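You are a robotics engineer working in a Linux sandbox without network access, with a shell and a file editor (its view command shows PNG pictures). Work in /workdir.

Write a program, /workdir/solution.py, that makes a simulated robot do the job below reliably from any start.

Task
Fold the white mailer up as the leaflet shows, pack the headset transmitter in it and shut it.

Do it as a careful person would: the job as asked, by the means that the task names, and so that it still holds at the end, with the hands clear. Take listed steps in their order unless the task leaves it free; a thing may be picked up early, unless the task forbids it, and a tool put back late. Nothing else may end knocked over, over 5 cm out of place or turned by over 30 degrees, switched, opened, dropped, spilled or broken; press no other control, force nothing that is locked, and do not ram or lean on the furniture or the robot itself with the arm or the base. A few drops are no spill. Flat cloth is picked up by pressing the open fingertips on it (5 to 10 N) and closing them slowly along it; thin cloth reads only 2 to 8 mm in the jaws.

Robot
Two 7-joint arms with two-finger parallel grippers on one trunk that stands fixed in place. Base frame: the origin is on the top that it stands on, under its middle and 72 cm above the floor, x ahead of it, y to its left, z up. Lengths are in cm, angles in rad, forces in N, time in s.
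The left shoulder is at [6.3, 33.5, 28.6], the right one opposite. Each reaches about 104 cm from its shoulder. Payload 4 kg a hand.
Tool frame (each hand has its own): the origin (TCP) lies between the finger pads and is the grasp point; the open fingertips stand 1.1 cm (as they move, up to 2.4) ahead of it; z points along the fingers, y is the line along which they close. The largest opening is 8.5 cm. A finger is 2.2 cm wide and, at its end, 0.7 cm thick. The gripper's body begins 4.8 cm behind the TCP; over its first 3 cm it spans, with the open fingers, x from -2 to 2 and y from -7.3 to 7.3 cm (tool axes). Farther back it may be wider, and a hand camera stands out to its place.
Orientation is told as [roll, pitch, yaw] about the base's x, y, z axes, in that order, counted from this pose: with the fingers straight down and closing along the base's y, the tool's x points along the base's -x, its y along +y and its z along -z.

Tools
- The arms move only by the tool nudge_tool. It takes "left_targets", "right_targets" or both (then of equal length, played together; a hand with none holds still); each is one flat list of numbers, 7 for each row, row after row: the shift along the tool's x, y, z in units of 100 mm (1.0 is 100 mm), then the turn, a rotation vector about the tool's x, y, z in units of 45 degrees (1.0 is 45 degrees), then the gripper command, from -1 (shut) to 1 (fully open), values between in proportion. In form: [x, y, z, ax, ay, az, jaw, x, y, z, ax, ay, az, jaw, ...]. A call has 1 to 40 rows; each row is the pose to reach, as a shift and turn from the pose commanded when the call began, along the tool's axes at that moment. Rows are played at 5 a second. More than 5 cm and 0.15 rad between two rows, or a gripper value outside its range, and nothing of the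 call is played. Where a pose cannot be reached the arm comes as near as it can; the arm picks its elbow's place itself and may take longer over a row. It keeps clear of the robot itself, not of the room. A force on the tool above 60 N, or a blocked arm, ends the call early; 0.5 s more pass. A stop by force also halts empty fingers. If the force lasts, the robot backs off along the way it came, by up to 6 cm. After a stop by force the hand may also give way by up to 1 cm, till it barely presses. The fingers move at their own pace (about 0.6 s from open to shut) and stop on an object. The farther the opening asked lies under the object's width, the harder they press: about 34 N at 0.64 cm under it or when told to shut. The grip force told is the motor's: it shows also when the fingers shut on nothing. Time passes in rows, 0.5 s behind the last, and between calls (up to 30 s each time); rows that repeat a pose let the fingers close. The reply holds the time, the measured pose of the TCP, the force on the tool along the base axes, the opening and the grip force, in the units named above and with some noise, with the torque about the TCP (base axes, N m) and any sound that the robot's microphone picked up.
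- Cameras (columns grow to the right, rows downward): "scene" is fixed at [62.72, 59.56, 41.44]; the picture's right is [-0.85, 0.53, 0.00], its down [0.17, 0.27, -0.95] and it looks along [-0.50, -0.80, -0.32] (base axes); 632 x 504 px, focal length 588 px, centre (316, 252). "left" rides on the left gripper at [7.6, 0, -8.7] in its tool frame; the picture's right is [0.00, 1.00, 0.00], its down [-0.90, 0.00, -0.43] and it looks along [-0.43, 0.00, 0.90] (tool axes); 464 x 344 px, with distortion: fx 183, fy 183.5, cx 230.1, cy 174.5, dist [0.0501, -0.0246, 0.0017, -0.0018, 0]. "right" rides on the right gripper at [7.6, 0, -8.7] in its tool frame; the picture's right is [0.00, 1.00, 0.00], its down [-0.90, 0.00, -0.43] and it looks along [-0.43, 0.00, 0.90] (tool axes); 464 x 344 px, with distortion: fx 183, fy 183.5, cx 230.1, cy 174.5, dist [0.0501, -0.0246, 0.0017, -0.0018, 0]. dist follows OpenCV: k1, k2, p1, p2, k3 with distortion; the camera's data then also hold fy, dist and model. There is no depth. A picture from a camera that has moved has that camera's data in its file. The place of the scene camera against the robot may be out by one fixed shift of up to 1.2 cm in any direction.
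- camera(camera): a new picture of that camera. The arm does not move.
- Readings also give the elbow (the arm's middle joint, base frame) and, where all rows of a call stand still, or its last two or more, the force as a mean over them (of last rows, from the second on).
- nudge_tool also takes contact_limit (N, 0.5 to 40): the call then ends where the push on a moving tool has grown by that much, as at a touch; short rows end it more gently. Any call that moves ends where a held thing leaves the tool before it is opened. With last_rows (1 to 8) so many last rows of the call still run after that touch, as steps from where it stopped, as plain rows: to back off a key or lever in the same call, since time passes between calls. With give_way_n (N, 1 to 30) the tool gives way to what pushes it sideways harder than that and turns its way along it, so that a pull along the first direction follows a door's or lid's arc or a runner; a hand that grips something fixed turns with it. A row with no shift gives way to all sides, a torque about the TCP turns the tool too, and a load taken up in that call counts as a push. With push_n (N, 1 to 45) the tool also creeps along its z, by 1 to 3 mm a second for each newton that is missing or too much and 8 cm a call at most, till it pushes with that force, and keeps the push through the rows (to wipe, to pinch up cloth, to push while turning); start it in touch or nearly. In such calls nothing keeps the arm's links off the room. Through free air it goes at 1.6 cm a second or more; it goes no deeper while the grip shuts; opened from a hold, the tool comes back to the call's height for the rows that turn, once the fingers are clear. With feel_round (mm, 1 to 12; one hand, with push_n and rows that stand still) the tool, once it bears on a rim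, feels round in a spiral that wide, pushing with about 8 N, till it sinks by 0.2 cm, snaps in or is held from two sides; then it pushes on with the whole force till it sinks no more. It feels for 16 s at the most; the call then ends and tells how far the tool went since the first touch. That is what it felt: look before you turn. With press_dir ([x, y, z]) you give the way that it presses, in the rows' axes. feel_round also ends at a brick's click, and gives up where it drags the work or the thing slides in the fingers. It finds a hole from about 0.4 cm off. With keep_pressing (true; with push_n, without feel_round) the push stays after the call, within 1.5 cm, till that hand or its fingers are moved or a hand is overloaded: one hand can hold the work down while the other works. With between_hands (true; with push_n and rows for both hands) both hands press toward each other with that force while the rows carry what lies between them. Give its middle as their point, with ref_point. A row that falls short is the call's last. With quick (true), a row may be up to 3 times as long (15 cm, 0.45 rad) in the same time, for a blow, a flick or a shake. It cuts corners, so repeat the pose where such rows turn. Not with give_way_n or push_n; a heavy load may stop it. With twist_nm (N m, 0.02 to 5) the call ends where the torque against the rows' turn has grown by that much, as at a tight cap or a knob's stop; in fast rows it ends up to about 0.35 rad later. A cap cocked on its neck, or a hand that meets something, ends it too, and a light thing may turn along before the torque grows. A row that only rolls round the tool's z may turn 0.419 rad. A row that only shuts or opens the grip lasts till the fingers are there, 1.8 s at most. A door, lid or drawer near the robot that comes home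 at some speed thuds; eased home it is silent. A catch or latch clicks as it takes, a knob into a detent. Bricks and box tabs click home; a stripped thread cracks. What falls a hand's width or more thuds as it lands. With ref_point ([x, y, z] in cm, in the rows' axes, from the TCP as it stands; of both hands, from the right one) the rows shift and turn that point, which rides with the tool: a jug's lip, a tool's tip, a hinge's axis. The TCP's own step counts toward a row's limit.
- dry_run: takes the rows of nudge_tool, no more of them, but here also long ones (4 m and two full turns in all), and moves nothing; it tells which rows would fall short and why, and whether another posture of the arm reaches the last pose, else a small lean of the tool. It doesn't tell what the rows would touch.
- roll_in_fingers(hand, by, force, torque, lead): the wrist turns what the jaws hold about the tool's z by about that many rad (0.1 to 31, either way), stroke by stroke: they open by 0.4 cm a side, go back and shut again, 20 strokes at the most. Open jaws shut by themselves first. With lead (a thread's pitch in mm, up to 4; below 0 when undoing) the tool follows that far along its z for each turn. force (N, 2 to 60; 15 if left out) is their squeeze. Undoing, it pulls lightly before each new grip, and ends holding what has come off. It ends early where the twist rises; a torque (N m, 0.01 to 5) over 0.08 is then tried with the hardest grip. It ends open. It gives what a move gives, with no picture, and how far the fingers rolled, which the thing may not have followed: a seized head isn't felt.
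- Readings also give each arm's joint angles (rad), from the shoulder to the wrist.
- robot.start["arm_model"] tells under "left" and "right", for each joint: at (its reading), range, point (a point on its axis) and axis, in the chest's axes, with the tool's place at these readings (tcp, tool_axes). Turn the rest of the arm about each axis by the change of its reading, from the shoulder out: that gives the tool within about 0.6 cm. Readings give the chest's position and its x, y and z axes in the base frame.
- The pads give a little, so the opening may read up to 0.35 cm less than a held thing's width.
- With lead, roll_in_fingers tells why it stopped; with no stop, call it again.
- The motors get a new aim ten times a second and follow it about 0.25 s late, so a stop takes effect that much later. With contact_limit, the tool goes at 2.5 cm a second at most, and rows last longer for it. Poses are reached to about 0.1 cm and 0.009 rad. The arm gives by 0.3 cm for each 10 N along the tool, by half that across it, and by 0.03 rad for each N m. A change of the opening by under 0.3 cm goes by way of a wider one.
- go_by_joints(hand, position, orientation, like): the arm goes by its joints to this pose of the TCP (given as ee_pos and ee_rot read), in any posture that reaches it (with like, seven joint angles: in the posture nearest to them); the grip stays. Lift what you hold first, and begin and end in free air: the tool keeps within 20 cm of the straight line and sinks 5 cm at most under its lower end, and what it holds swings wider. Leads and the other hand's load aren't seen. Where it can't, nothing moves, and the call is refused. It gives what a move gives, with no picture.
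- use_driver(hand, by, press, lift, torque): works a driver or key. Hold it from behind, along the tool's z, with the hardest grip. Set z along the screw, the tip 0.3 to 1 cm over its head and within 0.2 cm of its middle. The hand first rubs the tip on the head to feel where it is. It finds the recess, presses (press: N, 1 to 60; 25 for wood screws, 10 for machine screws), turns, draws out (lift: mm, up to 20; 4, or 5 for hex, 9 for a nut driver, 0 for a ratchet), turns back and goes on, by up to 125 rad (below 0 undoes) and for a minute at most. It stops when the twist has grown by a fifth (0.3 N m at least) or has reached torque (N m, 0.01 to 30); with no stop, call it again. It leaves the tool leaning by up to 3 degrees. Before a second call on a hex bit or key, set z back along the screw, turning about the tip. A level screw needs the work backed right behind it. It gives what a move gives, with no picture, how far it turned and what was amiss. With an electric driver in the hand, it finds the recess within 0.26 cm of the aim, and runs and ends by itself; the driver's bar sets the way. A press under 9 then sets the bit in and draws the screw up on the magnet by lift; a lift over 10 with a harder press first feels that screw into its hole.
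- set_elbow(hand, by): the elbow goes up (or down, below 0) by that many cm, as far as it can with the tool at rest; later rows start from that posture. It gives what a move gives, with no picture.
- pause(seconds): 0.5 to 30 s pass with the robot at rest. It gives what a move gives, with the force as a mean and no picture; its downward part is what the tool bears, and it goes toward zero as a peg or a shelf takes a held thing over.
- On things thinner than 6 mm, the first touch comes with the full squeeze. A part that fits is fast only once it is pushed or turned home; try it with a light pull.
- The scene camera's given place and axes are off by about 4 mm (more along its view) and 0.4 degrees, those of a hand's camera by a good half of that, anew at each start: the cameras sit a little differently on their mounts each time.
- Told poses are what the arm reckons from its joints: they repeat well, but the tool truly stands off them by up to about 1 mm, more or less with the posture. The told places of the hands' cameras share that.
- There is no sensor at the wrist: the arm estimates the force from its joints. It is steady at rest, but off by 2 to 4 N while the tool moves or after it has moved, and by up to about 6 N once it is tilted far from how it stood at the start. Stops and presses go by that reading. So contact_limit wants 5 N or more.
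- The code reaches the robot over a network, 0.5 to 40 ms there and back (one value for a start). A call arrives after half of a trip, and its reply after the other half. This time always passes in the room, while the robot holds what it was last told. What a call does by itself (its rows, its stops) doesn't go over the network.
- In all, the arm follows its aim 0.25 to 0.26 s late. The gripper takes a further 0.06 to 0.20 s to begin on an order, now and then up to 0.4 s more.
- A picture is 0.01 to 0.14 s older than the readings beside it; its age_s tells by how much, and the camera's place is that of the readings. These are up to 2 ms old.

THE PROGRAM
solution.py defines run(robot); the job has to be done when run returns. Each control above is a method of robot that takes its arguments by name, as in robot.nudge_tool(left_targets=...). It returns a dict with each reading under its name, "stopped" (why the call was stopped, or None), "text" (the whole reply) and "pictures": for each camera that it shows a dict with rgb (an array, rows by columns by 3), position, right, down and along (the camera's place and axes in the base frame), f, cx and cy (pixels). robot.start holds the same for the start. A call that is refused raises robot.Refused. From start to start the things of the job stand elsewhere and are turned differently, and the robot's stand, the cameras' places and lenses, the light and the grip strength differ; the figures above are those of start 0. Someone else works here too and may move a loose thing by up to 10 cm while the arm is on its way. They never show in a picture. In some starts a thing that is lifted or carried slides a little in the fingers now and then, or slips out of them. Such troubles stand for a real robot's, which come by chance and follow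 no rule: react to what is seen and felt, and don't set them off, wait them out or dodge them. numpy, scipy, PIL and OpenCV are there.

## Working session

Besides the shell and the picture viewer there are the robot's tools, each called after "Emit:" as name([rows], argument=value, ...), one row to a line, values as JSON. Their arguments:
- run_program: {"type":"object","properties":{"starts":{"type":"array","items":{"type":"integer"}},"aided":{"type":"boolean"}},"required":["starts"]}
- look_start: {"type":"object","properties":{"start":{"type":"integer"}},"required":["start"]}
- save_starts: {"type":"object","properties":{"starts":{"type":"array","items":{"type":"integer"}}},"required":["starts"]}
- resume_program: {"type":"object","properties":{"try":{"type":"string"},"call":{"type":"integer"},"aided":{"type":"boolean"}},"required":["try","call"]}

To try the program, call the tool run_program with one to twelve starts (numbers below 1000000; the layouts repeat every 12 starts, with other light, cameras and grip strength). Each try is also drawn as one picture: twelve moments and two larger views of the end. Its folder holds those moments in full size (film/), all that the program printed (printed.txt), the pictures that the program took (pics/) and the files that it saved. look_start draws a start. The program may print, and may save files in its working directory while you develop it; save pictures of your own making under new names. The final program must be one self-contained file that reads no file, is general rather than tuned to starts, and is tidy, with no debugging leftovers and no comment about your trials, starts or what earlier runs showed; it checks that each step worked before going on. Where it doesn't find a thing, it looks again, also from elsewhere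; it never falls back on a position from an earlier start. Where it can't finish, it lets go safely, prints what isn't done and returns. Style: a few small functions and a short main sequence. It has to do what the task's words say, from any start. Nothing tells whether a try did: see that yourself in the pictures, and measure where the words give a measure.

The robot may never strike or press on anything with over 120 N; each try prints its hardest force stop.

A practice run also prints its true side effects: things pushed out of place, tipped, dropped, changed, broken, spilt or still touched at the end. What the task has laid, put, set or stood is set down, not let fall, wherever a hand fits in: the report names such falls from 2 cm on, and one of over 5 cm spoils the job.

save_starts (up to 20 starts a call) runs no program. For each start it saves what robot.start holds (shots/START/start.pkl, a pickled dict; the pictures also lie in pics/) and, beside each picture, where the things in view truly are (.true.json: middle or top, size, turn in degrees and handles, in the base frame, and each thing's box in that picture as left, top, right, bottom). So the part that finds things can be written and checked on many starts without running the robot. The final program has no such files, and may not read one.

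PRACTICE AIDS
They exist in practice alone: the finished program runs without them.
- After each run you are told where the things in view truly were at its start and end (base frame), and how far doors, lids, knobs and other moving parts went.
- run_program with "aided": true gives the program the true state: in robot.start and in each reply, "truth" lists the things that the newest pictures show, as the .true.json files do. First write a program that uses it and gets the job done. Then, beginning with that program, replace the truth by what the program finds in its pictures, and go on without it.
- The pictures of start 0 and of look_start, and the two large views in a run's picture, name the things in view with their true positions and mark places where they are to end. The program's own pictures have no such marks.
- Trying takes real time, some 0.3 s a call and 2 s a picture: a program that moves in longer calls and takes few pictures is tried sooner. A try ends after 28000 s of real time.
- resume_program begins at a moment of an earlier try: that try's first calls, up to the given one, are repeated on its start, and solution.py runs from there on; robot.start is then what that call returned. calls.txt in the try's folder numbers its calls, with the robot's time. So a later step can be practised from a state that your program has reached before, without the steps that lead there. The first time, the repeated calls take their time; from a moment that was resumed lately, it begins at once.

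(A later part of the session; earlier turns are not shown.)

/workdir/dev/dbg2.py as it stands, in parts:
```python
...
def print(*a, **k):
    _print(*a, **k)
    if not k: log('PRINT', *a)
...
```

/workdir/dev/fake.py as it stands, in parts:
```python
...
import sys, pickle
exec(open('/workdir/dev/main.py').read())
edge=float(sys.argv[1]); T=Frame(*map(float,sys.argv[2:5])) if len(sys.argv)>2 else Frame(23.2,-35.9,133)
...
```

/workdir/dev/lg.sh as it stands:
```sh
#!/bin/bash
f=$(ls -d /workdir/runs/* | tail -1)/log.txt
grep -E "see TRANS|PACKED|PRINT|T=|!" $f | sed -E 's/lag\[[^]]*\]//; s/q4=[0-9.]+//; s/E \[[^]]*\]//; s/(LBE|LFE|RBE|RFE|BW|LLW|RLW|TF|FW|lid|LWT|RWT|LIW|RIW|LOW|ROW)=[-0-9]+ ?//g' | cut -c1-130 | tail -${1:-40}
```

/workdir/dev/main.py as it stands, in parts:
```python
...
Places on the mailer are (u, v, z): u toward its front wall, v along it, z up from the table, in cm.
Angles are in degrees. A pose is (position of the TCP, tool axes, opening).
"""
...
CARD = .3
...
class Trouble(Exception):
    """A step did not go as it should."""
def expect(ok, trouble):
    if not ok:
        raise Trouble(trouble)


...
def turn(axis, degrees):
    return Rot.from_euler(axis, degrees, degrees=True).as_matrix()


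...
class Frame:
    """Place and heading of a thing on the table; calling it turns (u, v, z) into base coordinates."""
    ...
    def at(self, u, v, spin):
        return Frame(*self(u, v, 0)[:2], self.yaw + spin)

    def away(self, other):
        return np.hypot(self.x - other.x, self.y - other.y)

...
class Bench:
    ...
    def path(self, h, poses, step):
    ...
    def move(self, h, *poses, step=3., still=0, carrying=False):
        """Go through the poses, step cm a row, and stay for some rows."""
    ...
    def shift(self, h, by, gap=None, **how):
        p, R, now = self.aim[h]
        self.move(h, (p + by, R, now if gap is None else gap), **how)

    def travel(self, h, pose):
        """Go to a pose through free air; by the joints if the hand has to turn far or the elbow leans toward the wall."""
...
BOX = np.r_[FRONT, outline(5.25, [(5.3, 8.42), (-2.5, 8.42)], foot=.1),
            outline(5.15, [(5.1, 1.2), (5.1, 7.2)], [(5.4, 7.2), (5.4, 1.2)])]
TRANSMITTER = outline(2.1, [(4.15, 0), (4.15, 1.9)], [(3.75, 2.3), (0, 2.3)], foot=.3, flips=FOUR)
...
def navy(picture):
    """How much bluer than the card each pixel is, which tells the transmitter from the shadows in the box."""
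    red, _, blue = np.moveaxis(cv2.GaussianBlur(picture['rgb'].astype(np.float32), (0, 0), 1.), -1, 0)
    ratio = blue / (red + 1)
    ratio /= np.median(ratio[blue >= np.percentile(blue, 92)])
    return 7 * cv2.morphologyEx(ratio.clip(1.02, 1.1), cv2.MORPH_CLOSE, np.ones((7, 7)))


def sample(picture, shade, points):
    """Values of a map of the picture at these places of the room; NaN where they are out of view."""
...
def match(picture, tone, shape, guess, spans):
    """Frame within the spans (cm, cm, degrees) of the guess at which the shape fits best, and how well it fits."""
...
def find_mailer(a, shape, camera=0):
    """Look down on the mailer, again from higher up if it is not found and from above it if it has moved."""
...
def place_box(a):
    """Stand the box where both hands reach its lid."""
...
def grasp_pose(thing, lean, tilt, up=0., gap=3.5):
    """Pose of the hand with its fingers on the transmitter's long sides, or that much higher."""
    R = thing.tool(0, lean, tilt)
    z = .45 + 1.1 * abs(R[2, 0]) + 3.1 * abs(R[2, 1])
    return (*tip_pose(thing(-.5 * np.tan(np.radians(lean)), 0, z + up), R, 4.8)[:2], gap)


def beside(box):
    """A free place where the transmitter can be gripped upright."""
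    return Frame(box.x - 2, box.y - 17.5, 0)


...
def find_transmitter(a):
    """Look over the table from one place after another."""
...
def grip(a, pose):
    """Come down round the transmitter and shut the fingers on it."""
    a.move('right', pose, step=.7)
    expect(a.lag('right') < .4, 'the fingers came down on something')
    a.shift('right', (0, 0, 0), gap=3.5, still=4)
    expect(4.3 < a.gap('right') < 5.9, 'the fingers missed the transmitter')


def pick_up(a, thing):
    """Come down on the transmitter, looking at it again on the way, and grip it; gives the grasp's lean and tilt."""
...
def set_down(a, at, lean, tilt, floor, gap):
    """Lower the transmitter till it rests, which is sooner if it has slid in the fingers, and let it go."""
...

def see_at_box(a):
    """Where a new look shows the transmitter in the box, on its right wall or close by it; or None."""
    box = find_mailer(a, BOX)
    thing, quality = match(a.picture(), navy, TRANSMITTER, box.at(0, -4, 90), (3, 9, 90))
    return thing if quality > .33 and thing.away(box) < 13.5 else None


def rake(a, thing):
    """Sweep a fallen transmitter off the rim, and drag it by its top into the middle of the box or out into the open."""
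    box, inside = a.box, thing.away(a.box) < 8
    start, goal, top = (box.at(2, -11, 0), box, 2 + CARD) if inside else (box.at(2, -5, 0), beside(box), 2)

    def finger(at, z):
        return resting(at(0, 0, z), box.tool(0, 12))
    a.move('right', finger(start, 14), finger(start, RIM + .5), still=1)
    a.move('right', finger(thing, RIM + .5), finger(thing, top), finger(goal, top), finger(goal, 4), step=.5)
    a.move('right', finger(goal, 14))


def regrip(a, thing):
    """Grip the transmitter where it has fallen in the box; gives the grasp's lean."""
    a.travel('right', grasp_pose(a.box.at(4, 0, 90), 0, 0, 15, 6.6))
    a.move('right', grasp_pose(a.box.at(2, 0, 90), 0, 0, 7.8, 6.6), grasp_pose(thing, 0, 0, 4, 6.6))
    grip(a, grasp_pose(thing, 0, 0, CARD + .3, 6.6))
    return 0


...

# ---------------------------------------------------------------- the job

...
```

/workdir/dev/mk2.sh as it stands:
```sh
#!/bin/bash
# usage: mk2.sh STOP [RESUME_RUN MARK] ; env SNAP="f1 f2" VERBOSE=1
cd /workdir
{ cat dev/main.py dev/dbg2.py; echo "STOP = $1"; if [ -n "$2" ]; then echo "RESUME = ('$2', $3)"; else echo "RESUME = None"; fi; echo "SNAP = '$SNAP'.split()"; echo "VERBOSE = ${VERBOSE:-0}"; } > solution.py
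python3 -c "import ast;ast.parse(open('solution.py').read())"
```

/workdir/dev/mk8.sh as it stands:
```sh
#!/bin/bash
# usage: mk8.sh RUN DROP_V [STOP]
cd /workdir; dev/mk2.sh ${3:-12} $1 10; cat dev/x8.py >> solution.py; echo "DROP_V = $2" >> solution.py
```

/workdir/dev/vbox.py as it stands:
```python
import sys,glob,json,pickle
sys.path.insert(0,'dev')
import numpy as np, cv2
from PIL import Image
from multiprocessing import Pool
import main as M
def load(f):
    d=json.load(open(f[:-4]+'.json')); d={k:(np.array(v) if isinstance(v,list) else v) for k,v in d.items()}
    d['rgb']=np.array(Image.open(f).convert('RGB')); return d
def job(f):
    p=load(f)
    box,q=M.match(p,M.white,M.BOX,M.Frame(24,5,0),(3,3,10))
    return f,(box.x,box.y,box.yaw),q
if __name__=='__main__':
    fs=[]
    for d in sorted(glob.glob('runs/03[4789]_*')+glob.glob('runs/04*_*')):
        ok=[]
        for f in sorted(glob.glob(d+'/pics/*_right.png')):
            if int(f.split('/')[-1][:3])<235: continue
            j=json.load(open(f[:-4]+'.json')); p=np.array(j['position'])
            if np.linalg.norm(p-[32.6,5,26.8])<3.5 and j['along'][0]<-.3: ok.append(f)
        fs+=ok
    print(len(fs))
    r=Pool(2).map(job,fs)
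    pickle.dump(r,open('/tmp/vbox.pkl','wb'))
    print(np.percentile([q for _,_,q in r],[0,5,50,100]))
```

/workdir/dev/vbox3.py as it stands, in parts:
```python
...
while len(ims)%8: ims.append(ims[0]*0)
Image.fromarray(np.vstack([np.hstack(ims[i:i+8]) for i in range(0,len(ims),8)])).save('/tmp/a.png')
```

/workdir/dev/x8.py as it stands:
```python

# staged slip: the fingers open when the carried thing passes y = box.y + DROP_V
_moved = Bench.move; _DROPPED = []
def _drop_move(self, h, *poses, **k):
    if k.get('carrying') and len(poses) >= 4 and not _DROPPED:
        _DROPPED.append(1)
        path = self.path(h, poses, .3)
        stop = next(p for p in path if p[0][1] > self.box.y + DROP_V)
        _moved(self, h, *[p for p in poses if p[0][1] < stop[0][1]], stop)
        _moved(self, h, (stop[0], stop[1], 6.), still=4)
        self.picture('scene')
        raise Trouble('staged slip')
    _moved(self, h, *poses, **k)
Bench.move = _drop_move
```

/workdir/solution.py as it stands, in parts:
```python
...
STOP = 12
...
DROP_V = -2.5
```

```bash
cd /workdir && python3 - <<'E'
s=open('dev/main.py').read()
i=s.index('def regrip(a, thing):'); j=s.index('# ---------------------------------------------------------------- the job')
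s=s[:i]+'''def over_box(a, lean, gap, *places):
    """Poses of the right hand with the transmitter lengthwise at these places (u, v, height) of the box."""
    return [grasp_pose(a.box.at(u, v, 90), lean, 0, up, gap) for u, v, up in places]


def take_out(a, thing):
    """Lift the transmitter from where it has fallen in the box; gives the grasp's lean."""
    high, low = over_box(a, 0, 6.2, (4, 0, 15), (2, 0, 7.8))
    a.travel('right', high)
    a.move('right', low, grasp_pose(thing, 0, 0, 4, 6.2))
    grip(a, grasp_pose(thing, 0, 0, CARD + .3, 6.2))
    a.move('right', grasp_pose(thing, 0, 0, 5), *over_box(a, 0, 3.5, (2, 0, 7.8)), still=2, carrying=True)
    return 0


def fetch(a):
    """Carry the transmitter over the box, by way of a free place if it cannot be gripped upright; gives the grasp's lean."""
    box = place_box(a)
    lean, tilt = pick_up(a, find_transmitter(a))
    if lean > 10 or tilt:
        a.shift('right', (0, 0, 2.2), carrying=True)
        set_down(a, beside(box), lean, tilt, 0, 7.5)
        lean, tilt = pick_up(a, beside(box))
        expect(lean <= 10 and not tilt, 'the transmitter cannot be gripped upright')
    a.shift('right', (0, 0, 2.2), carrying=True)
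    a.move('right', *over_box(a, lean, 3.5, (-1, -16, 2.2), (-1, -14.5, 7.8), (2, -10, 7.8), (2, 0, 7.8)), carrying=True)
    return lean


def pack(a):
    """Lay the transmitter lengthwise in the middle of the box."""
    for _ in range(4):
        fallen = see_at_box(a)
        if not fallen or fallen.away(a.box) < 1:
            break
        rake(a, fallen)
    lean = take_out(a, fallen) if fallen else fetch(a)
    a.move('right', *over_box(a, lean, 3.5, (.4, 0, 5)), carrying=True)
    set_down(a, a.box.at(.15, 0, 90), lean, 0, CARD + .3, 5.4)
    a.move('right', *over_box(a, lean, 5.4, (3, 0, 9), (4, 0, 15)))
    laid = see_at_box(a)
    expect(laid and laid.away(a.box) < 2.2, 'the transmitter is not in the middle of the box')


'''+s[j:]
open('dev/main.py','w').write(s)
E
dev/mk8.sh 038_start77 -5.5
```

```text
(no output)
```

Emit:
resume_program(try="038_start77", call=224, aided=true)

```text
start 77: the program ran to its end; ended at 593 s after 94 calls; force stops 0; side effects: none; picture: runs/045_start77/film.png
truly, at the start (base frame, cm): white mailer middle [17.4, -9.5, 0.2], turned 95.0 degrees; headset transmitter middle [16.7, -32.1, 1.2], turned -180.0 degrees; white mailer inside top [17.0, -9.5, 0.3], turned 95.0 degrees; white mailer left inner wall middle [19.0, -26.0, 0.2], turned to 0.0 degrees (shut 90.0, open 0.0); white mailer left wall top middle [18.7, -23.2, 0.2], turned to 0.0 degrees (shut 90.0, open 0.0); white mailer left front ear middle [26.0, -19.0, 0.2], turned to -0.0 degrees (shut 90.0, open 0.0); white mailer left outer wall middle [18.5, -20.4, 0.2], turned to -0.0 degrees (shut 90.0, open 0.0); white mailer left back ear middle [10.8, -20.4, 0.2], turned to 0.0 degrees (shut 90.0, open 0.0); white mailer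 left lid wing middle [2.8, -20.0, 0.2], turned to 0.0 degrees (shut 90.0, open 0.0); white mailer front wall middle [25.1, -8.8, 0.2], turned to 0.0 degrees (shut 90.0, open 0.0); white mailer back wall middle [9.6, -10.2, 0.2], turned to -0.0 degrees (shut 90.0, open 0.0); white mailer right front ear middle [24.1, 1.4, 0.2], turned to -0.0 degrees (shut 90.0, open 0.0)
truly, at the end (base frame, cm): white mailer middle [24.1, 5.2, 0.2], turned 92.0 degrees; headset transmitter middle [24.6, 5.2, 1.5], turned -89.0 degrees; white mailer lid middle [24.0, 5.2, 5.0], turned to 91.1 degrees (shut 90.0, open 0.0); white mailer back wall middle [18.9, 5.0, 2.7], turned to 91.5 degrees (shut 90.0, open 0.0); white mailer right wall top middle [23.8, 13.2, 5.2], turned to 93.2 degrees (shut 90.0, open 0.0); white mailer left wall top middle [24.3, -2.8, 5.3], turned to 89.4 degrees (shut 90.0, open 0.0); white mailer right lid wing middle [23.8, 12.4, 3.2], turned to 88.7 degrees (shut 90.0, open 0.0); white mailer left lid wing middle [24.2, -2.1, 3.2], turned to 88.8 degrees (shut 90.0, open 0.0); white mailer left inner wall middle [24.3, -2.5, 2.8], turned to 89.8 degrees (shut 90.0, open 0.0); white mailer right inner wall middle [23.8, 12.8, 2.7], turned to 85.9 degrees (shut 90.0, open 0.0); white mailer tuck flap middle [29.0, 5.3, 2.6], turned to 88.4 degrees (shut 90.0, open 0.0); white mailer front wall middle [29.3, 5.3, 2.7], turned to 88.9 degrees (shut 90.0, open 0.0); white mailer right outer wall middle [23.8, 13.5, 2.7], turned to 89.5 degrees (shut 90.0, open 0.0); white mailer left outer wall middle [24.3, -3.2, 2.7], turned to 89.5 degrees (shut 90.0, open 0.0); cap electrode middle [16.8, 41.8, 1.8], turned 90.0 degrees; cap electrode middle [16.8,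 46.2, 1.8], turned 90.0 degrees
truly, parts that move: white mailer left inner wall turns from 90 (shut) to 0 (open) degrees: 0 at the start, 0 to 89.8 on the way, 89.8 at the end; white mailer left wall top turns from 90 (shut) to 0 (open) degrees: 0 at the start, 0 to 89.4 on the way, 89.4 at the end; white mailer left front ear turns from 90 (shut) to 0 (open) degrees: -0 at the start, -0 to -0 on the way, -0 at the end; white mailer left outer wall turns from 90 (shut) to 0 (open) degrees: -0 at the start, -0 to 90.5 on the way, 89.5 at the end; white mailer left back ear turns from 90 (shut) to 0 (open) degrees: 0 at the start, 0 to 0 on the way, 0 at the end; white mailer left lid wing turns from 90 (shut) to 0 (open) degrees: 0 at the start, 0 to 88.9 on the way, 88.8 at the end; white mailer front wall turns from 90 (shut) to 0 (open) degrees: 0 at the start, 0 to 89.9 on the way, 88.9 at the end; white mailer back wall turns from 90 (shut) to 0 (open) degrees: -0 at the start, -0 to 91.5 on the way, 91.5 at the end
Could not pack the transmitter: staged slip
```

```bash
cd /workdir && dev/lg.sh 50 | sed -n '/g6.01/,$p'
```

```text
[253] _drop_move:1013 r  F2 g6.01  | M=[24.4,5.0,0.2]/90/0 T=[26.4,0.4,4.1]/-90/44
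PRINT Could not pack the transmitter: staged slip
[264] see TRANSMITTER 25.65 -0.23 85.4 q=0.70 err -0.75 -0.63 -4.6  | 
[266] _drop_move:1016 r  F2 g0.00  | T=[25.1,7.1,1.5]/-90/0
[270] see TRANSMITTER 24.70 7.02 91.5 q=0.69 err -0.40 -0.08 1.5  | 
[273] _drop_move:1016 r  F2 g0.00  | T=[24.7,4.9,1.5]/-90/0
[277] see TRANSMITTER 24.35 4.90 90.3 q=0.68 err -0.35 0.00 0.3  | 
[280] _drop_move:1016 r  F2 g6.24  | M=[24.0,5.1,0.2]/91/0 T=[24.3,5.1,1.5]/-88/0 
[282] _drop_move:1016 r  F0 g4.84  | T=[26.4,5.2,8.6]/-88/0
[283] _drop_move:1016 r  F2 g4.84  | T=[24.8,5.1,5.9]/-88/0
[284] _drop_move:1016 r  F1 g4.84  | T=[24.5,5.2,2.9]/-88/0
[285] _drop_move:1016 r  F1 g4.84  | T=[24.5,5.2,2.4]/-88/0
[286] _drop_move:1016 r  F1 g4.84  | T=[24.5,5.2,1.9]/-88/0
[287] _drop_move:1016 r  F3 g4.84  | T=[24.5,5.2,1.5]/-89/0
[293] see TRANSMITTER 24.09 5.13 91.4 q=0.67 err -0.41 -0.07 0.4  | 
[299] _drop_move:1016 l  F1 g8.00  | T=[24.6,5.2,1.5]/-89/0
   ! stop stopped in row 1 (left hand): the held thing left the tool; the commanded pose is now the measured one
[305] _drop_move:1016 r  F23 g6.12  | M=[24.0,5.2,0.2]/92/0 T=[24.5,5.2,1.5]/-89/0 
[309] pause | M=[24.1,5.2,0.2]/92/0 T=[24.6,5.2,1.5]/-89/0
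   ! stop stopped in row 3 (right hand): the held thing left the tool; the commanded pose is now the measured one
```

```bash
cd /workdir && cp dev/main.py dev/bak/main_045.py && dev/mk8.sh 038_start77 -10.7
```

```text
(no output)
```

Emit:
resume_program(try="038_start77", call=224, aided=true)

```text
start 77: the program ran to its end; ended at 583 s after 92 calls; force stops 0; side effects: none; picture: runs/046_start77/film.png
truly, at the start (base frame, cm): white mailer middle [17.4, -9.5, 0.2], turned 95.0 degrees; headset transmitter middle [16.7, -32.1, 1.2], turned -180.0 degrees; white mailer inside top [17.0, -9.5, 0.3], turned 95.0 degrees; white mailer left inner wall middle [19.0, -26.0, 0.2], turned to 0.0 degrees (shut 90.0, open 0.0); white mailer left wall top middle [18.7, -23.2, 0.2], turned to 0.0 degrees (shut 90.0, open 0.0); white mailer left front ear middle [26.0, -19.0, 0.2], turned to -0.0 degrees (shut 90.0, open 0.0); white mailer left outer wall middle [18.5, -20.4, 0.2], turned to -0.0 degrees (shut 90.0, open 0.0); white mailer left back ear middle [10.8, -20.4, 0.2], turned to 0.0 degrees (shut 90.0, open 0.0); white mailer left lid wing middle [2.8, -20.0, 0.2], turned to 0.0 degrees (shut 90.0, open 0.0); white mailer front wall middle [25.1, -8.8, 0.2], turned to 0.0 degrees (shut 90.0, open 0.0); white mailer back wall middle [9.6, -10.2, 0.2], turned to -0.0 degrees (shut 90.0, open 0.0); white mailer right front ear middle [24.1, 1.4, 0.2], turned to -0.0 degrees (shut 90.0, open 0.0)
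truly, at the end (base frame, cm): white mailer middle [24.3, 5.6, 0.2], turned 91.0 degrees; headset transmitter middle [24.5, 5.7, 1.5], turned -89.0 degrees; white mailer lid middle [24.3, 5.6, 5.0], turned to 91.1 degrees (shut 90.0, open 0.0); white mailer back wall middle [19.1, 5.5, 2.7], turned to 91.5 degrees (shut 90.0, open 0.0); white mailer left wall top middle [24.4, -2.4, 5.3], turned to 89.4 degrees (shut 90.0, open 0.0); white mailer right wall top middle [24.2, 13.6, 5.2], turned to 93.2 degrees (shut 90.0, open 0.0); white mailer left lid wing middle [24.4, -1.6, 3.2], turned to 88.8 degrees (shut 90.0, open 0.0); white mailer right lid wing middle [24.2, 12.8, 3.2], turned to 88.7 degrees (shut 90.0, open 0.0); white mailer left inner wall middle [24.4, -2.0, 2.8], turned to 89.8 degrees (shut 90.0, open 0.0); white mailer tuck flap middle [29.3, 5.7, 2.6], turned to 88.4 degrees (shut 90.0, open 0.0); white mailer right inner wall middle [24.2, 13.2, 2.7], turned to 86.0 degrees (shut 90.0, open 0.0); white mailer front wall middle [29.6, 5.7, 2.7], turned to 88.9 degrees (shut 90.0, open 0.0); white mailer left outer wall middle [24.4, -2.8, 2.7], turned to 89.5 degrees (shut 90.0, open 0.0); white mailer right outer wall middle [24.2, 14.0, 2.7], turned to 89.5 degrees (shut 90.0, open 0.0); cap electrode middle [16.8, 41.8, 1.8], turned 90.0 degrees; cap electrode middle [16.8, 46.2, 1.8], turned 90.0 degrees
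truly, parts that move: white mailer left inner wall turns from 90 (shut) to 0 (open) degrees: 0 at the start, 0 to 89.8 on the way, 89.8 at the end; white mailer left wall top turns from 90 (shut) to 0 (open) degrees: 0 at the start, 0 to 89.4 on the way, 89.4 at the end; white mailer left front ear turns from 90 (shut) to 0 (open) degrees: -0 at the start, -0 to -0 on the way, -0 at the end; white mailer left outer wall turns from 90 (shut) to 0 (open) degrees: -0 at the start, -0 to 90.5 on the way, 89.5 at the end; white mailer left back ear turns from 90 (shut) to 0 (open) degrees: 0 at the start, 0 to 89.4 on the way, 89.4 at the end; white mailer left lid wing turns from 90 (shut) to 0 (open) degrees: 0 at the start, 0 to 88.9 on the way, 88.8 at the end; white mailer front wall turns from 90 (shut) to 0 (open) degrees: 0 at the start, 0 to 89.9 on the way, 88.9 at the end; white mailer back wall turns from 90 (shut) to 0 (open) degrees: -0 at the start, -0 to 91.5 on the way, 91.5 at the end
Could not pack the transmitter: staged slip
```

```bash
cd /workdir && dev/lg.sh 70 | sed -n '/g6.0/,$p'
```

```text
[253] _drop_move:1013 r  F2 g6.01  | M=[24.4,5.5,0.2]/90/0 T=[25.6,-5.9,3.9]/-90/47
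PRINT Could not pack the transmitter: staged slip
[264] see TRANSMITTER 22.12 -7.01 0.5 q=0.33 err -3.48 -1.11 -89.5  | 
[266] _drop_move:1016 r  F2 g0.00  | M=[24.3,5.6,0.2]/91/0 T=[25.5,-8.3,1.2]/-89/0
[270] see TRANSMITTER 25.17 -8.12 91.7 q=0.45 err -0.33 0.18 0.7  | 
[274] see TRANSMITTER 25.52 -8.07 92.4 q=0.73 err 0.02 0.23 1.4  | 
[276] see TRANSMITTER 25.65 -8.52 90.2 q=0.92 err 0.15 -0.22 -0.8  | 
[278] see TRANSMITTER 25.65 -8.54 90.4 q=0.96 err 0.15 -0.24 -0.6  | 
[280] _drop_move:1016 r  F3 g4.80  | T=[25.6,-8.3,1.2]/-90/0
[281] _drop_move:1016 r  F2 g4.80  | T=[25.6,-8.3,3.5]/-90/0
[282] _drop_move:1016 r  F1 g4.80  | T=[26.3,5.7,9.0]/-89/0
[283] _drop_move:1016 r  F2 g4.80  | T=[24.7,5.7,6.3]/-89/0
[284] _drop_move:1016 r  F1 g4.80  | T=[24.5,5.7,3.3]/-89/0
[285] _drop_move:1016 r  F1 g4.80  | T=[24.5,5.7,2.7]/-89/0
[286] _drop_move:1016 r  F2 g4.80  | T=[24.5,5.6,2.3]/-89/0
[287] _drop_move:1016 r  F2 g4.80  | T=[24.5,5.7,1.7]/-89/0
[288] _drop_move:1016 r  F2 g5.38  | T=[24.5,5.7,1.5]/-89/0
[293] see TRANSMITTER 24.06 5.66 90.6 q=0.67 err -0.44 -0.04 -0.4  | 
   ! stop stopped in row 2 (right hand): the held thing left the tool; the commanded pose is now the measured one
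```

```bash
cd /workdir; ls runs/046_start77/pics | grep png | tr '\n' ' '; python3 - <<'E'
import sys,glob
sys.path.insert(0,'dev')
from vbox import *
fs=sorted(glob.glob('runs/046_start77/pics/*_right.png'))
ims=[]
for f in fs:
    p=load(f)
    if np.linalg.norm(p['position']-[32.6,5,26.8])<3.5:
        n=M.navy(p);n=((n-n.min())/.56*255).astype(np.uint8)
        im=np.vstack([p['rgb'][40:240,130:400],np.dstack([n]*3)[40:240,130:400]]).copy()
        cv2.putText(im,f[-13:-10],(2,12),0,.45,(255,255,0));ims.append(im)
Image.fromarray(np.hstack(ims[2:6])).resize((1620,600)).save('/tmp/a.png')
E
```

```text
265_scene.png 267_right.png 268_right.png 270_right.png 272_right.png 274_right.png 276_right.png 288_right.png 290_right.png 296_scene.png 305_right.png 306_right.png 311_right.png 312_right.png 315_right.png 317_right.png 319_right.png 321_right.png 336_right.png 337_right.png 338_scene.png 340_right.png 360_right.png 361_scene.png 
```

View /tmp/a.png

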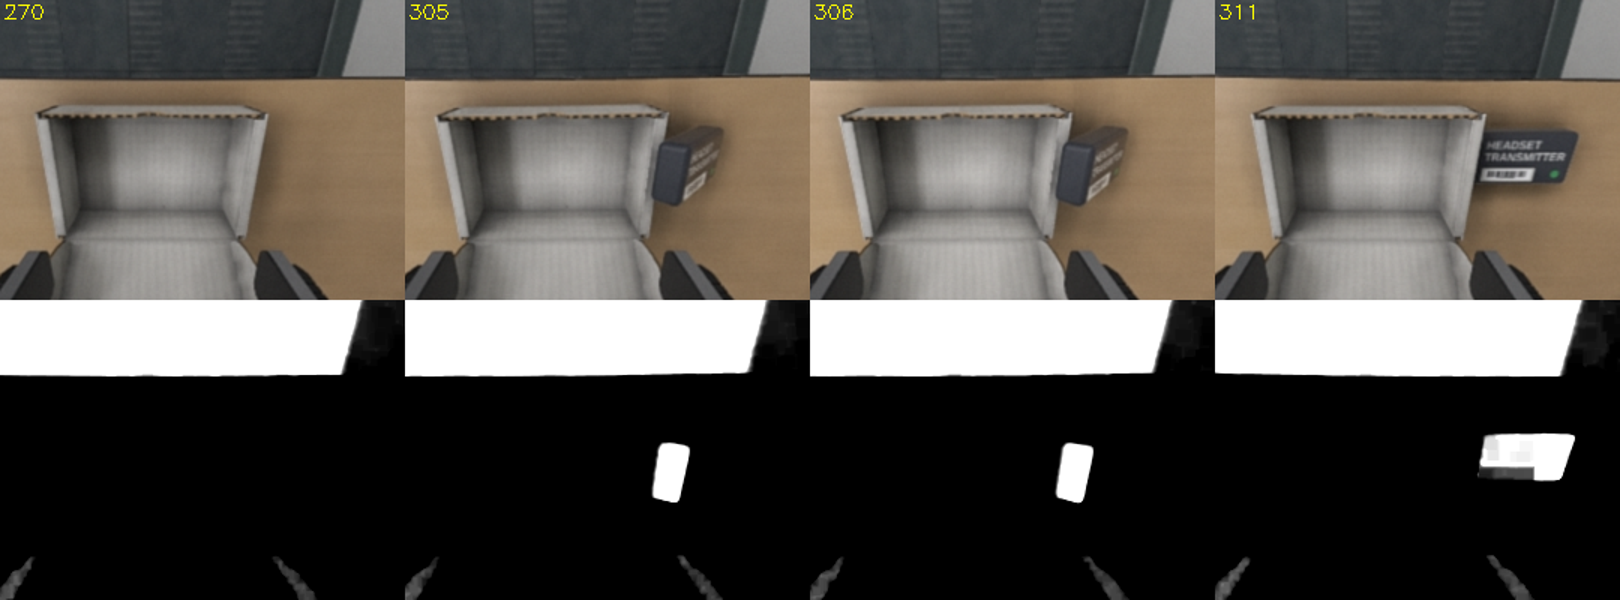

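```bash
cd /workdir && python3 - <<'E'
s=open('dev/main.py').read()
i=s.index('def see_at_box(a):'); j=s.index('def rake(a, thing):')
s=s[:i]+'''def see_at_box(a):
    """Where a new look shows the transmitter in the box, on its right wall or close by it; or None."""
    box, picture, along = find_mailer(a, BOX), a.picture(), np.linspace(-3, 4, 15)
    thing, quality = match(picture, navy, TRANSMITTER, box.at(0, 0, 90), (3, 5, 90))
    if quality > .36:
        return thing
    by_wall = sample(picture, navy(picture), np.array([[box(u, -9.2, 6.5) for u in along]]))[0] > .3
    return box.at(along[by_wall].mean() - 1, -12.5, 90) if by_wall.sum() > 3 else None


'''+s[j:]
s=s.replace("return 7 * cv2.morphologyEx(ratio.clip(1.02, 1.1), cv2.MORPH_CLOSE, np.ones((7, 7)))","return cv2.morphologyEx(7 * (ratio - 1.02).clip(0, .08), cv2.MORPH_CLOSE, np.ones((7, 7)))")
s=s.replace("""        if not fallen or fallen.away(a.box) < 1:
            break
        rake(a, fallen)
    lean = take_out(a, fallen) if fallen else fetch(a)
""","""        if not fallen or fallen.away(a.box) < 1:
            break
        rake(a, fallen)
    else:
        raise Trouble('the transmitter would not come off the wall')
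    lean = take_out(a, fallen) if fallen else fetch(a)
""")
open('dev/main.py','w').write(s)
E
python3 dev/vbox.py && cat > dev/vbox5.py <<'E'
import sys,pickle,collections
sys.path.insert(0,'dev')
from vbox import *
r=pickle.load(open('/tmp/vbox.pkl','rb'))
def job2(x):
    f,b,q=x;p=load(f);box=M.Frame(*b)
    t,q=M.match(p,M.navy,M.TRANSMITTER,box.at(0,0,90),(3,5,90))
    along=np.linspace(-3,4,15)
    w=M.sample(p,M.navy(p),np.array([[box(u,-9.2,6.5) for u in along]]))[0]>.3
    d=M.turn('z',box.yaw).T@(t(0,0,0)-box(0,0,0))
    return f[5:-10].replace('/pics/',' '),round(d[0],1),round(d[1],1),round(q,2),int(w.sum()),round(along[w].mean()-1,1) if w.any() else None
if __name__=='__main__':
    R=Pool(2).map(job2,r)
    q=np.array([x[3] for x in R]); print('n',len(R),'hist',np.histogram(q,[-1,.05,.15,.25,.36,.45,.55,.65,1])[0])
    print('mid',[x[:4] for x in R if .1<x[3]<.56])
    print('wall',[(x[0],x[3],x[4],x[5]) for x in R if x[4]])
    print('off-centre',[x[:4] for x in R if x[3]>.36 and np.hypot(x[1],x[2])>.9])
E
python3 dev/vbox5.py | sed 's/np.float[0-9]*//g'
```

```text
371
[0.30829775 0.60763901 0.80974662 0.9779126 ]
n 371 hist [194   5   0   0   1   0  39 132]
mid [('034_start45 237', (1.4), (5.3), (0.12)), ('037_start66 288', (3.5), (-3.5), (0.45))]
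wall [('037_start66 308', (0.0), 7, (1.0)), ('037_start66 309', (0.0), 7, (1.0)), ('039_start91 297', (0.03), 4, (0.8)), ('039_start91 298', (0.03), 3, (0.5)), ('039_start91 318', (0.03), 4, (0.8)), ('039_start91 319', (0.02), 4, (0.8)), ('046_start77 305', (0.0), 9, (0.0)), ('046_start77 306', (0.0), 9, (0.0)), ('046_start77 311', (0.0), 5, (2.0)), ('046_start77 312', (0.0), 5, (2.0)), ('046_start77 315', (0.0), 5, (2.0))]
off-centre [('037_start66 288', (3.5), (-3.5), (0.45)), ('040_start77 302', (1.3), (-5.0), (0.68)), ('040_start77 303', (1.3), (-5.0), (0.67)), ('040_start77 319', (1.3), (-4.9), (0.68)), ('040_start77 320', (1.4), (-4.9), (0.7)), ('040_start77 335', (1.3), (-5.0), (0.66)), ('040_start77 336', (1.3), (-5.0), (0.66)), ('040_start77 352', (1.3), (-5.0), (0.68)), ('040_start77 353', (1.3), (-5.0), (0.67)), ('043_start77 303', (1.7), (-2.9), (0.68)), ('043_start77 304', (1.7), (-2.9), (0.69)), ('043_start77 307', (1.7), (-2.9), (0.71)), ('044_start77 305', (1.6), (-2.6), (0.74)), ('044_start77 306', (1.6), (-2.6), (0.73)), ('045_start77 305', (1.2), (-5.6), (0.71)), ('045_start77 306', (1.3), (-5.6), (0.72)), ('045_start77 311', (0.4), (1.9), (0.74)), ('045_start77 312', (0.3), (1.8), (0.75))]
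```

```bash
cd /workdir && cp dev/main.py dev/bak/main_046.py && sed -n 20,50p dev/fake.py; grep "=== mark 10" runs/038_start79/log.txt runs/038_start74/log.txt; dev/mk8.sh 038_start77 -7.2
```

```text
        mast=min(min(np.linalg.norm(c[i]-[-.2*z,0,z])-1.8-FINE[i,3] for z in range(0,80,3)) for i in range(len(c)))
        v=np.array([np.linalg.norm(p-31*Q[:,2]-SHOULDER[h]),hh,mast,3.05-abs(posture(h,p,Q)[6]),(c[:,1]-FINE[:,3]).min()+47.5])
        rec[w]=np.minimum(rec.get(w,v),v)
    s.aim[h]=path[-1]
Bench.move=move
def call(s,n,**k):
    TIME[0]+=k.get('seconds',3 if n=='go_by_joints' else 0); s.clicks+=1
    if n=='go_by_joints': print('   swing',cur,k['hand'],np.round(k['position'],1),np.round(k['like'],1)); s.now[k['hand']+'_joint angles']=k['like']
    return {'stopped':None}
Bench.call=call; Bench.picture=lambda s,c=None:None
Bench.pose=lambda s,h,p0=Bench.pose:(s.aim[h][:2] if hasattr(s,'aim') else p0(s,h))
expect=lambda *a:None; shows=lambda *a:0; true_up_camera=lambda a:find_mailer(a,BLANK,180)
P=[0]
def packed(a,b): return False
def match(p,t,shape,guess,spans):
    if shape is TABLE_CORNER: return Frame(edge,-47.5,0),1
    if shape is TRANSMITTER: return (T if spans[0]>20 else guess),1
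    if shape is BLANK and a.box.x==edge-12: return Frame(17.4,-9.5,5),1
    return Frame(a.box.x,a.box.y,-1 if shape is BLANK else a.box.yaw),1
a=Bench(R)
for k,s in enumerate(STEPS):
    cur=k; s[1](a,*s[2:]); print(k,s[0],round(TIME[0]))
np.set_printoptions(precision=1,suppress=True)
print('wrist hands mast q7 wall')
for w,v in rec.items():
    if (v<[26,1.5,3,.5,2]).any(): print(w,v)
runs/038_start79/log.txt:=== mark 10 pack the transmitter call 224 t 436.4 shift [-0.28 -0.14 -0.2 ] 20:32:49
runs/038_start74/log.txt:=== mark 10 pack the transmitter call 234 t 458.9 shift [-0.25 -0.28  0.1 ] 20:32:48
```

Emit:
resume_program(try="038_start77", call=224, aided=true)

```text
start 77: the program ran to its end; ended at 594 s after 94 calls; force stops 0; side effects: none; picture: runs/047_start77/film.png
truly, at the start (base frame, cm): white mailer middle [17.4, -9.5, 0.2], turned 95.0 degrees; headset transmitter middle [16.7, -32.1, 1.2], turned -180.0 degrees; white mailer inside top [17.0, -9.5, 0.3], turned 95.0 degrees; white mailer left inner wall middle [19.0, -26.0, 0.2], turned to 0.0 degrees (shut 90.0, open 0.0); white mailer left wall top middle [18.7, -23.2, 0.2], turned to 0.0 degrees (shut 90.0, open 0.0); white mailer left front ear middle [26.0, -19.0, 0.2], turned to -0.0 degrees (shut 90.0, open 0.0); white mailer left outer wall middle [18.5, -20.4, 0.2], turned to -0.0 degrees (shut 90.0, open 0.0); white mailer left back ear middle [10.8, -20.4, 0.2], turned to 0.0 degrees (shut 90.0, open 0.0); white mailer left lid wing middle [2.8, -20.0, 0.2], turned to 0.0 degrees (shut 90.0, open 0.0); white mailer front wall middle [25.1, -8.8, 0.2], turned to 0.0 degrees (shut 90.0, open 0.0); white mailer back wall middle [9.6, -10.2, 0.2],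 turned to -0.0 degrees (shut 90.0, open 0.0); white mailer right front ear middle [24.1, 1.4, 0.2], turned to -0.0 degrees (shut 90.0, open 0.0)
truly, at the end (base frame, cm): white mailer middle [24.2, 5.1, 0.2], turned 91.0 degrees; headset transmitter middle [24.4, 5.1, 1.5], turned -90.0 degrees; white mailer lid middle [24.2, 5.1, 5.0], turned to 91.1 degrees (shut 90.0, open 0.0); white mailer back wall middle [19.1, 5.1, 2.7], turned to 91.5 degrees (shut 90.0, open 0.0); white mailer left wall top middle [24.3, -2.9, 5.3], turned to 89.4 degrees (shut 90.0, open 0.0); white mailer right wall top middle [24.2, 13.2, 5.2], turned to 93.3 degrees (shut 90.0, open 0.0); white mailer left lid wing middle [24.3, -2.1, 3.2], turned to 88.8 degrees (shut 90.0, open 0.0); white mailer right lid wing middle [24.2, 12.4, 3.2], turned to 88.7 degrees (shut 90.0, open 0.0); white mailer left inner wall middle [24.3, -2.5, 2.8], turned to 89.8 degrees (shut 90.0, open 0.0); white mailer tuck flap middle [29.2, 5.2, 2.6], turned to 88.4 degrees (shut 90.0, open 0.0); white mailer right inner wall middle [24.2, 12.8, 2.7], turned to 85.9 degrees (shut 90.0, open 0.0); white mailer front wall middle [29.5, 5.2, 2.7], turned to 88.9 degrees (shut 90.0, open 0.0); white mailer left outer wall middle [24.3, -3.2, 2.7], turned to 89.4 degrees (shut 90.0, open 0.0); white mailer right outer wall middle [24.2, 13.5, 2.7], turned to 89.5 degrees (shut 90.0, open 0.0); cap electrode middle [16.8, 41.8, 1.8], turned 90.0 degrees; cap electrode middle [16.8, 46.2, 1.8], turned 90.0 degrees
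truly, parts that move: white mailer left inner wall turns from 90 (shut) to 0 (open) degrees: 0 at the start, 0 to 89.8 on the way, 89.8 at the end; white mailer left wall top turns from 90 (shut) to 0 (open) degrees: 0 at the start, 0 to 89.4 on the way, 89.4 at the end; white mailer left front ear turns from 90 (shut) to 0 (open) degrees: -0 at the start, -0 to -0 on the way, -0 at the end; white mailer left outer wall turns from 90 (shut) to 0 (open) degrees: -0 at the start, -0 to 90.5 on the way, 89.4 at the end; white mailer left back ear turns from 90 (shut) to 0 (open) degrees: 0 at the start, 0 to 0 on the way, 0 at the end; white mailer left lid wing turns from 90 (shut) to 0 (open) degrees: 0 at the start, 0 to 88.8 on the way, 88.8 at the end; white mailer front wall turns from 90 (shut) to 0 (open) degrees: 0 at the start, 0 to 89.9 on the way, 88.9 at the end; white mailer back wall turns from 90 (shut) to 0 (open) degrees: -0 at the start, -0 to 91.5 on the way, 91.5 at the end
Could not pack the transmitter: staged slip
```

```bash
cd /workdir && dev/lg.sh 70 | sed -n '/g6.0/,$p'
```

```text
[253] _drop_move:1018 r  F2 g6.01  | T=[26.2,0.7,4.0]/-90/42
PRINT Could not pack the transmitter: staged slip
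[264] see TRANSMITTER 25.48 0.13 84.6 q=0.68 err -0.72 -0.57 -5.4  | 
[266] _drop_move:1021 r  F2 g0.00  | T=[25.1,7.0,1.5]/-90/0
[270] see TRANSMITTER 24.71 6.94 90.4 q=0.65 err -0.39 -0.06 0.4  | 
[273] _drop_move:1021 r  F1 g0.00  | T=[24.9,5.1,1.5]/-90/0
[277] see TRANSMITTER 24.53 5.08 90.5 q=0.68 err -0.37 -0.02 0.5  | 
[280] _drop_move:1021 r  F3 g6.20  | M=[24.3,5.1,0.2]/90/0 T=[24.8,5.1,1.5]/-90/0
[281] _drop_move:1021 r  F2 g4.80  | M=[24.3,5.1,0.1]/90/0 T=[24.4,5.2,1.5]/-90/0
[282] _drop_move:1021 r  F1 g4.80  | T=[26.3,5.1,8.7]/-91/0
[283] _drop_move:1021 r  F2 g4.80  | T=[24.7,5.0,5.9]/-91/0
[284] _drop_move:1021 r  F1 g4.80  | T=[24.4,5.1,2.9]/-91/0
[285] _drop_move:1021 r  F1 g4.80  | T=[24.4,5.1,2.3]/-91/0
[286] _drop_move:1021 r  F1 g4.80  | T=[24.4,5.1,1.9]/-91/0
[287] _drop_move:1021 r  F4 g4.80  | T=[24.4,5.1,1.5]/-91/0
[288] _drop_move:1021 r  F2 g5.38  | M=[24.3,5.1,0.2]/90/0 T=[24.4,5.1,1.5]/-90/0
[293] see TRANSMITTER 23.98 5.07 89.7 q=0.67 err -0.42 -0.03 -0.3  | 
   ! stop stopped in row 1 (left hand): the held thing left the tool; the commanded pose is now the measured one
   ! stop stopped in row 2 (right hand): the held thing left the tool; the commanded pose is now the measured one
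```

```bash
cd /workdir && python3 - <<'E'
s=open('dev/x8.py').read()
s=s.replace("""        _moved(self, h, (stop[0], stop[1], 6.), still=4)""","""        R = turn('z', DROP_SPIN) @ stop[1]
        _moved(self, h, (stop[0], R, stop[2]), still=1)
        _moved(self, h, (stop[0], R, 6.), still=4)""")
open('dev/x8.py','w').write(s)
E
cat > dev/mk8.sh <<'E'
#!/bin/bash
# usage: mk8.sh RUN DROP_V [DROP_SPIN] [STOP]
cd /workdir; dev/mk2.sh ${4:-12} $1 10; cat dev/x8.py >> solution.py; echo "DROP_V = $2; DROP_SPIN = ${3:-0}" >> solution.py
E
sed -i 's/^def packed(a,b): return False/see_at_box=lambda a:(find_mailer(a,BOX),None)[1]; expect=lambda *a:None/' dev/fake.py; python3 dev/fake.py 31.5 | grep -E "pack|fetch|^11|^10"; dev/mk8.sh 038_start79 -10.7 -20
```

```text
10 pack the transmitter 492
11 shut the lid 534
```

Emit:
resume_program(try="038_start79", call=224, aided=true)

```text
start 79: the program ran to its end; ended at 584 s after 97 calls; force stops 0; side effects: none; picture: runs/048_start79/film.png
truly, at the start (base frame, cm): white mailer middle [16.4, -8.0, 0.2], turned 83.0 degrees; headset transmitter middle [-0.4, -22.9, 1.2], turned 37.0 degrees; white mailer inside top [16.0, -7.9, 0.3], turned 83.0 degrees; white mailer right front ear middle [25.3, 1.3, 0.2], turned to -0.0 degrees (shut 90.0, open 0.0); white mailer front wall middle [24.2, -8.9, 0.2], turned to 0.0 degrees (shut 90.0, open 0.0); white mailer right outer wall middle [17.7, 2.9, 0.2], turned to -0.0 degrees (shut 90.0, open 0.0); white mailer right wall top middle [18.0, 5.7, 0.2], turned to 0.0 degrees (shut 90.0, open 0.0); white mailer right inner wall middle [18.4, 8.5, 0.2], turned to 0.0 degrees (shut 90.0, open 0.0); white mailer left front ear middle [22.9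, -19.1, 0.2], turned to -0.0 degrees (shut 90.0, open 0.0); white mailer left inner wall middle [14.5, -24.5, 0.2], turned to 0.0 degrees (shut 90.0, open 0.0); white mailer left wall top middle [14.8, -21.7, 0.2], turned to 0.0 degrees (shut 90.0, open 0.0); white mailer left outer wall middle [15.2, -18.8, 0.2], turned to -0.0 degrees (shut 90.0, open 0.0); white mailer right back ear middle [10.0, 3.1, 0.2], turned to 0.0 degrees (shut 90.0, open 0.0); white mailer back wall middle [8.7, -7.1, 0.2], turned to -0.0 degrees (shut 90.0, open 0.0); white mailer left back ear middle [7.6, -17.3, 0.2], turned to 0.0 degrees (shut 90.0, open 0.0); white mailer right lid wing middle [2.1, 2.8, 0.2], turned to 0.0 degrees (shut 90.0, open 0.0)
truly, at the end (base frame, cm): white mailer middle [22.8, 5.6, 0.2], turned 91.0 degrees; white mailer inside top [22.4, 5.6, 0.3], turned 91.0 degrees; white mailer lid middle [22.8, 5.6, 5.0], turned to 91.1 degrees (shut 90.0, open 0.0); white mailer back wall middle [17.7, 5.5, 2.7], turned to 91.5 degrees (shut 90.0, open 0.0); white mailer right wall top middle [22.7, 13.6, 5.2], turned to 93.1 degrees (shut 90.0, open 0.0); white mailer left wall top middle [23.0, -2.4, 5.3], turned to 90.7 degrees (shut 90.0, open 0.0); white mailer right lid wing middle [22.7, 12.9, 3.2], turned to 88.7 degrees (shut 90.0, open 0.0); white mailer left lid wing middle [23.0, -1.6, 3.2], turned to 88.7 degrees (shut 90.0, open 0.0); white mailer right inner wall middle [22.7, 13.3, 2.7], turned to 86.1 degrees (shut 90.0, open 0.0); white mailer tuck flap middle [27.8, 5.7, 2.6], turned to 88.4 degrees (shut 90.0, open 0.0); white mailer left inner wall middle [23.0, -2.0, 2.7], turned to 88.5 degrees (shut 90.0, open 0.0); white mailer front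 wall middle [28.1, 5.7, 2.7], turned to 88.9 degrees (shut 90.0, open 0.0); white mailer right outer wall middle [22.7, 14.0, 2.7], turned to 89.5 degrees (shut 90.0, open 0.0); white mailer left outer wall middle [23.0, -2.7, 2.7], turned to 89.4 degrees (shut 90.0, open 0.0); white mailer right front ear middle [25.7, 13.7, 2.6], turned to 89.4 degrees (shut 90.0, open 0.0); white mailer left front ear middle [26.0, -2.3, 2.6], turned to 89.4 degrees (shut 90.0, open 0.0)
truly, parts that move: white mailer right front ear turns from 90 (shut) to 0 (open) degrees: -0 at the start, -53.2 to 169.3 on the way, 89.4 at the end; white mailer front wall turns from 90 (shut) to 0 (open) degrees: 0 at the start, 0 to 153 on the way, 88.9 at the end; white mailer right outer wall turns from 90 (shut) to 0 (open) degrees: -0 at the start, -0 to 90.7 on the way, 89.5 at the end; white mailer right wall top turns from 90 (shut) to 0 (open) degrees: 0 at the start, -0.8 to 98.9 on the way, 93.1 at the end; white mailer right inner wall turns from 90 (shut) to 0 (open) degrees: 0 at the start, 0 to 111.3 on the way, 86.1 at the end; white mailer left front ear turns from 90 (shut) to 0 (open) degrees: -0 at the start, -53.2 to 164.1 on the way, 89.4 at the end; white mailer left inner wall turns from 90 (shut) to 0 (open) degrees: 0 at the start, 0 to 110.1 on the way, 88.5 at the end; white mailer left wall top turns from 90 (shut) to 0 (open) degrees: 0 at the start, 0 to 99 on the way, 90.7 at the end
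Could not pack the transmitter: staged slip
```

```bash
cd /workdir && dev/lg.sh 70 | sed -n '/g6.0/,$p'
```

```text
[254] _drop_move:1020 r  F2 g6.02  | M=[22.9,5.6,0.2]/91/0 T=[24.1,-8.7,1.2]/74/0 
PRINT Could not pack the transmitter: staged slip
[265] see TRANSMITTER 26.09 10.37 157.1 q=0.03 err 1.99 19.07 83.1  | 
[268] _drop_move:1023 r  F1 g0.00  | T=[20.2,-13.7,1.2]/74/0
[272] see TRANSMITTER 26.61 9.38 150.1 q=0.03 err 6.41 23.08 76.1  | 
[277] see TRANSMITTER 20.15 -13.55 74.3 q=0.98 err -0.05 0.15 0.3  | 
[279] see TRANSMITTER 20.10 -13.58 73.6 q=0.96 err -0.10 0.12 -0.4  | 
[281] see TRANSMITTER 20.05 -13.83 73.6 q=0.98 err -0.15 -0.13 -0.4  | 
[283] _drop_move:1023 r  F1 g4.80  | T=[20.2,-13.6,1.2]/74/0
[284] _drop_move:1023 r  F2 g4.80  | T=[20.1,-13.7,3.4]/74/0
[285] _drop_move:1023 r  F0 g4.80  | T=[24.8,5.6,9.0]/91/0
[286] _drop_move:1023 r  F3 g4.80  | T=[23.2,5.6,6.2]/91/0
[287] _drop_move:1023 r  F1 g4.80  | T=[23.0,5.6,3.2]/91/0
[288] _drop_move:1023 r  F2 g4.80  | T=[23.0,5.6,2.7]/91/0
[289] _drop_move:1023 r  F1 g4.80  | T=[23.0,5.6,2.2]/91/0
[290] _drop_move:1023 r  F1 g4.80  | T=[23.0,5.6,1.7]/91/0
[291] _drop_move:1023 r  F1 g5.41  | M=[22.8,5.6,0.2]/91/0 T=[23.0,5.6,1.5]/91/0
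[296] see TRANSMITTER 22.59 5.74 90.8 q=0.95 err -0.41 0.14 -0.2  | 
   ! stop stopped in row 1 (left hand): the held thing left the tool; the commanded pose is now the measured one
   ! stop stopped in row 2 (right hand): the held thing left the tool; the commanded pose is now the measured one
```

```bash
cd /workdir; dev/mk8.sh 038_start79 -2 22
```

```text
(no output)
```

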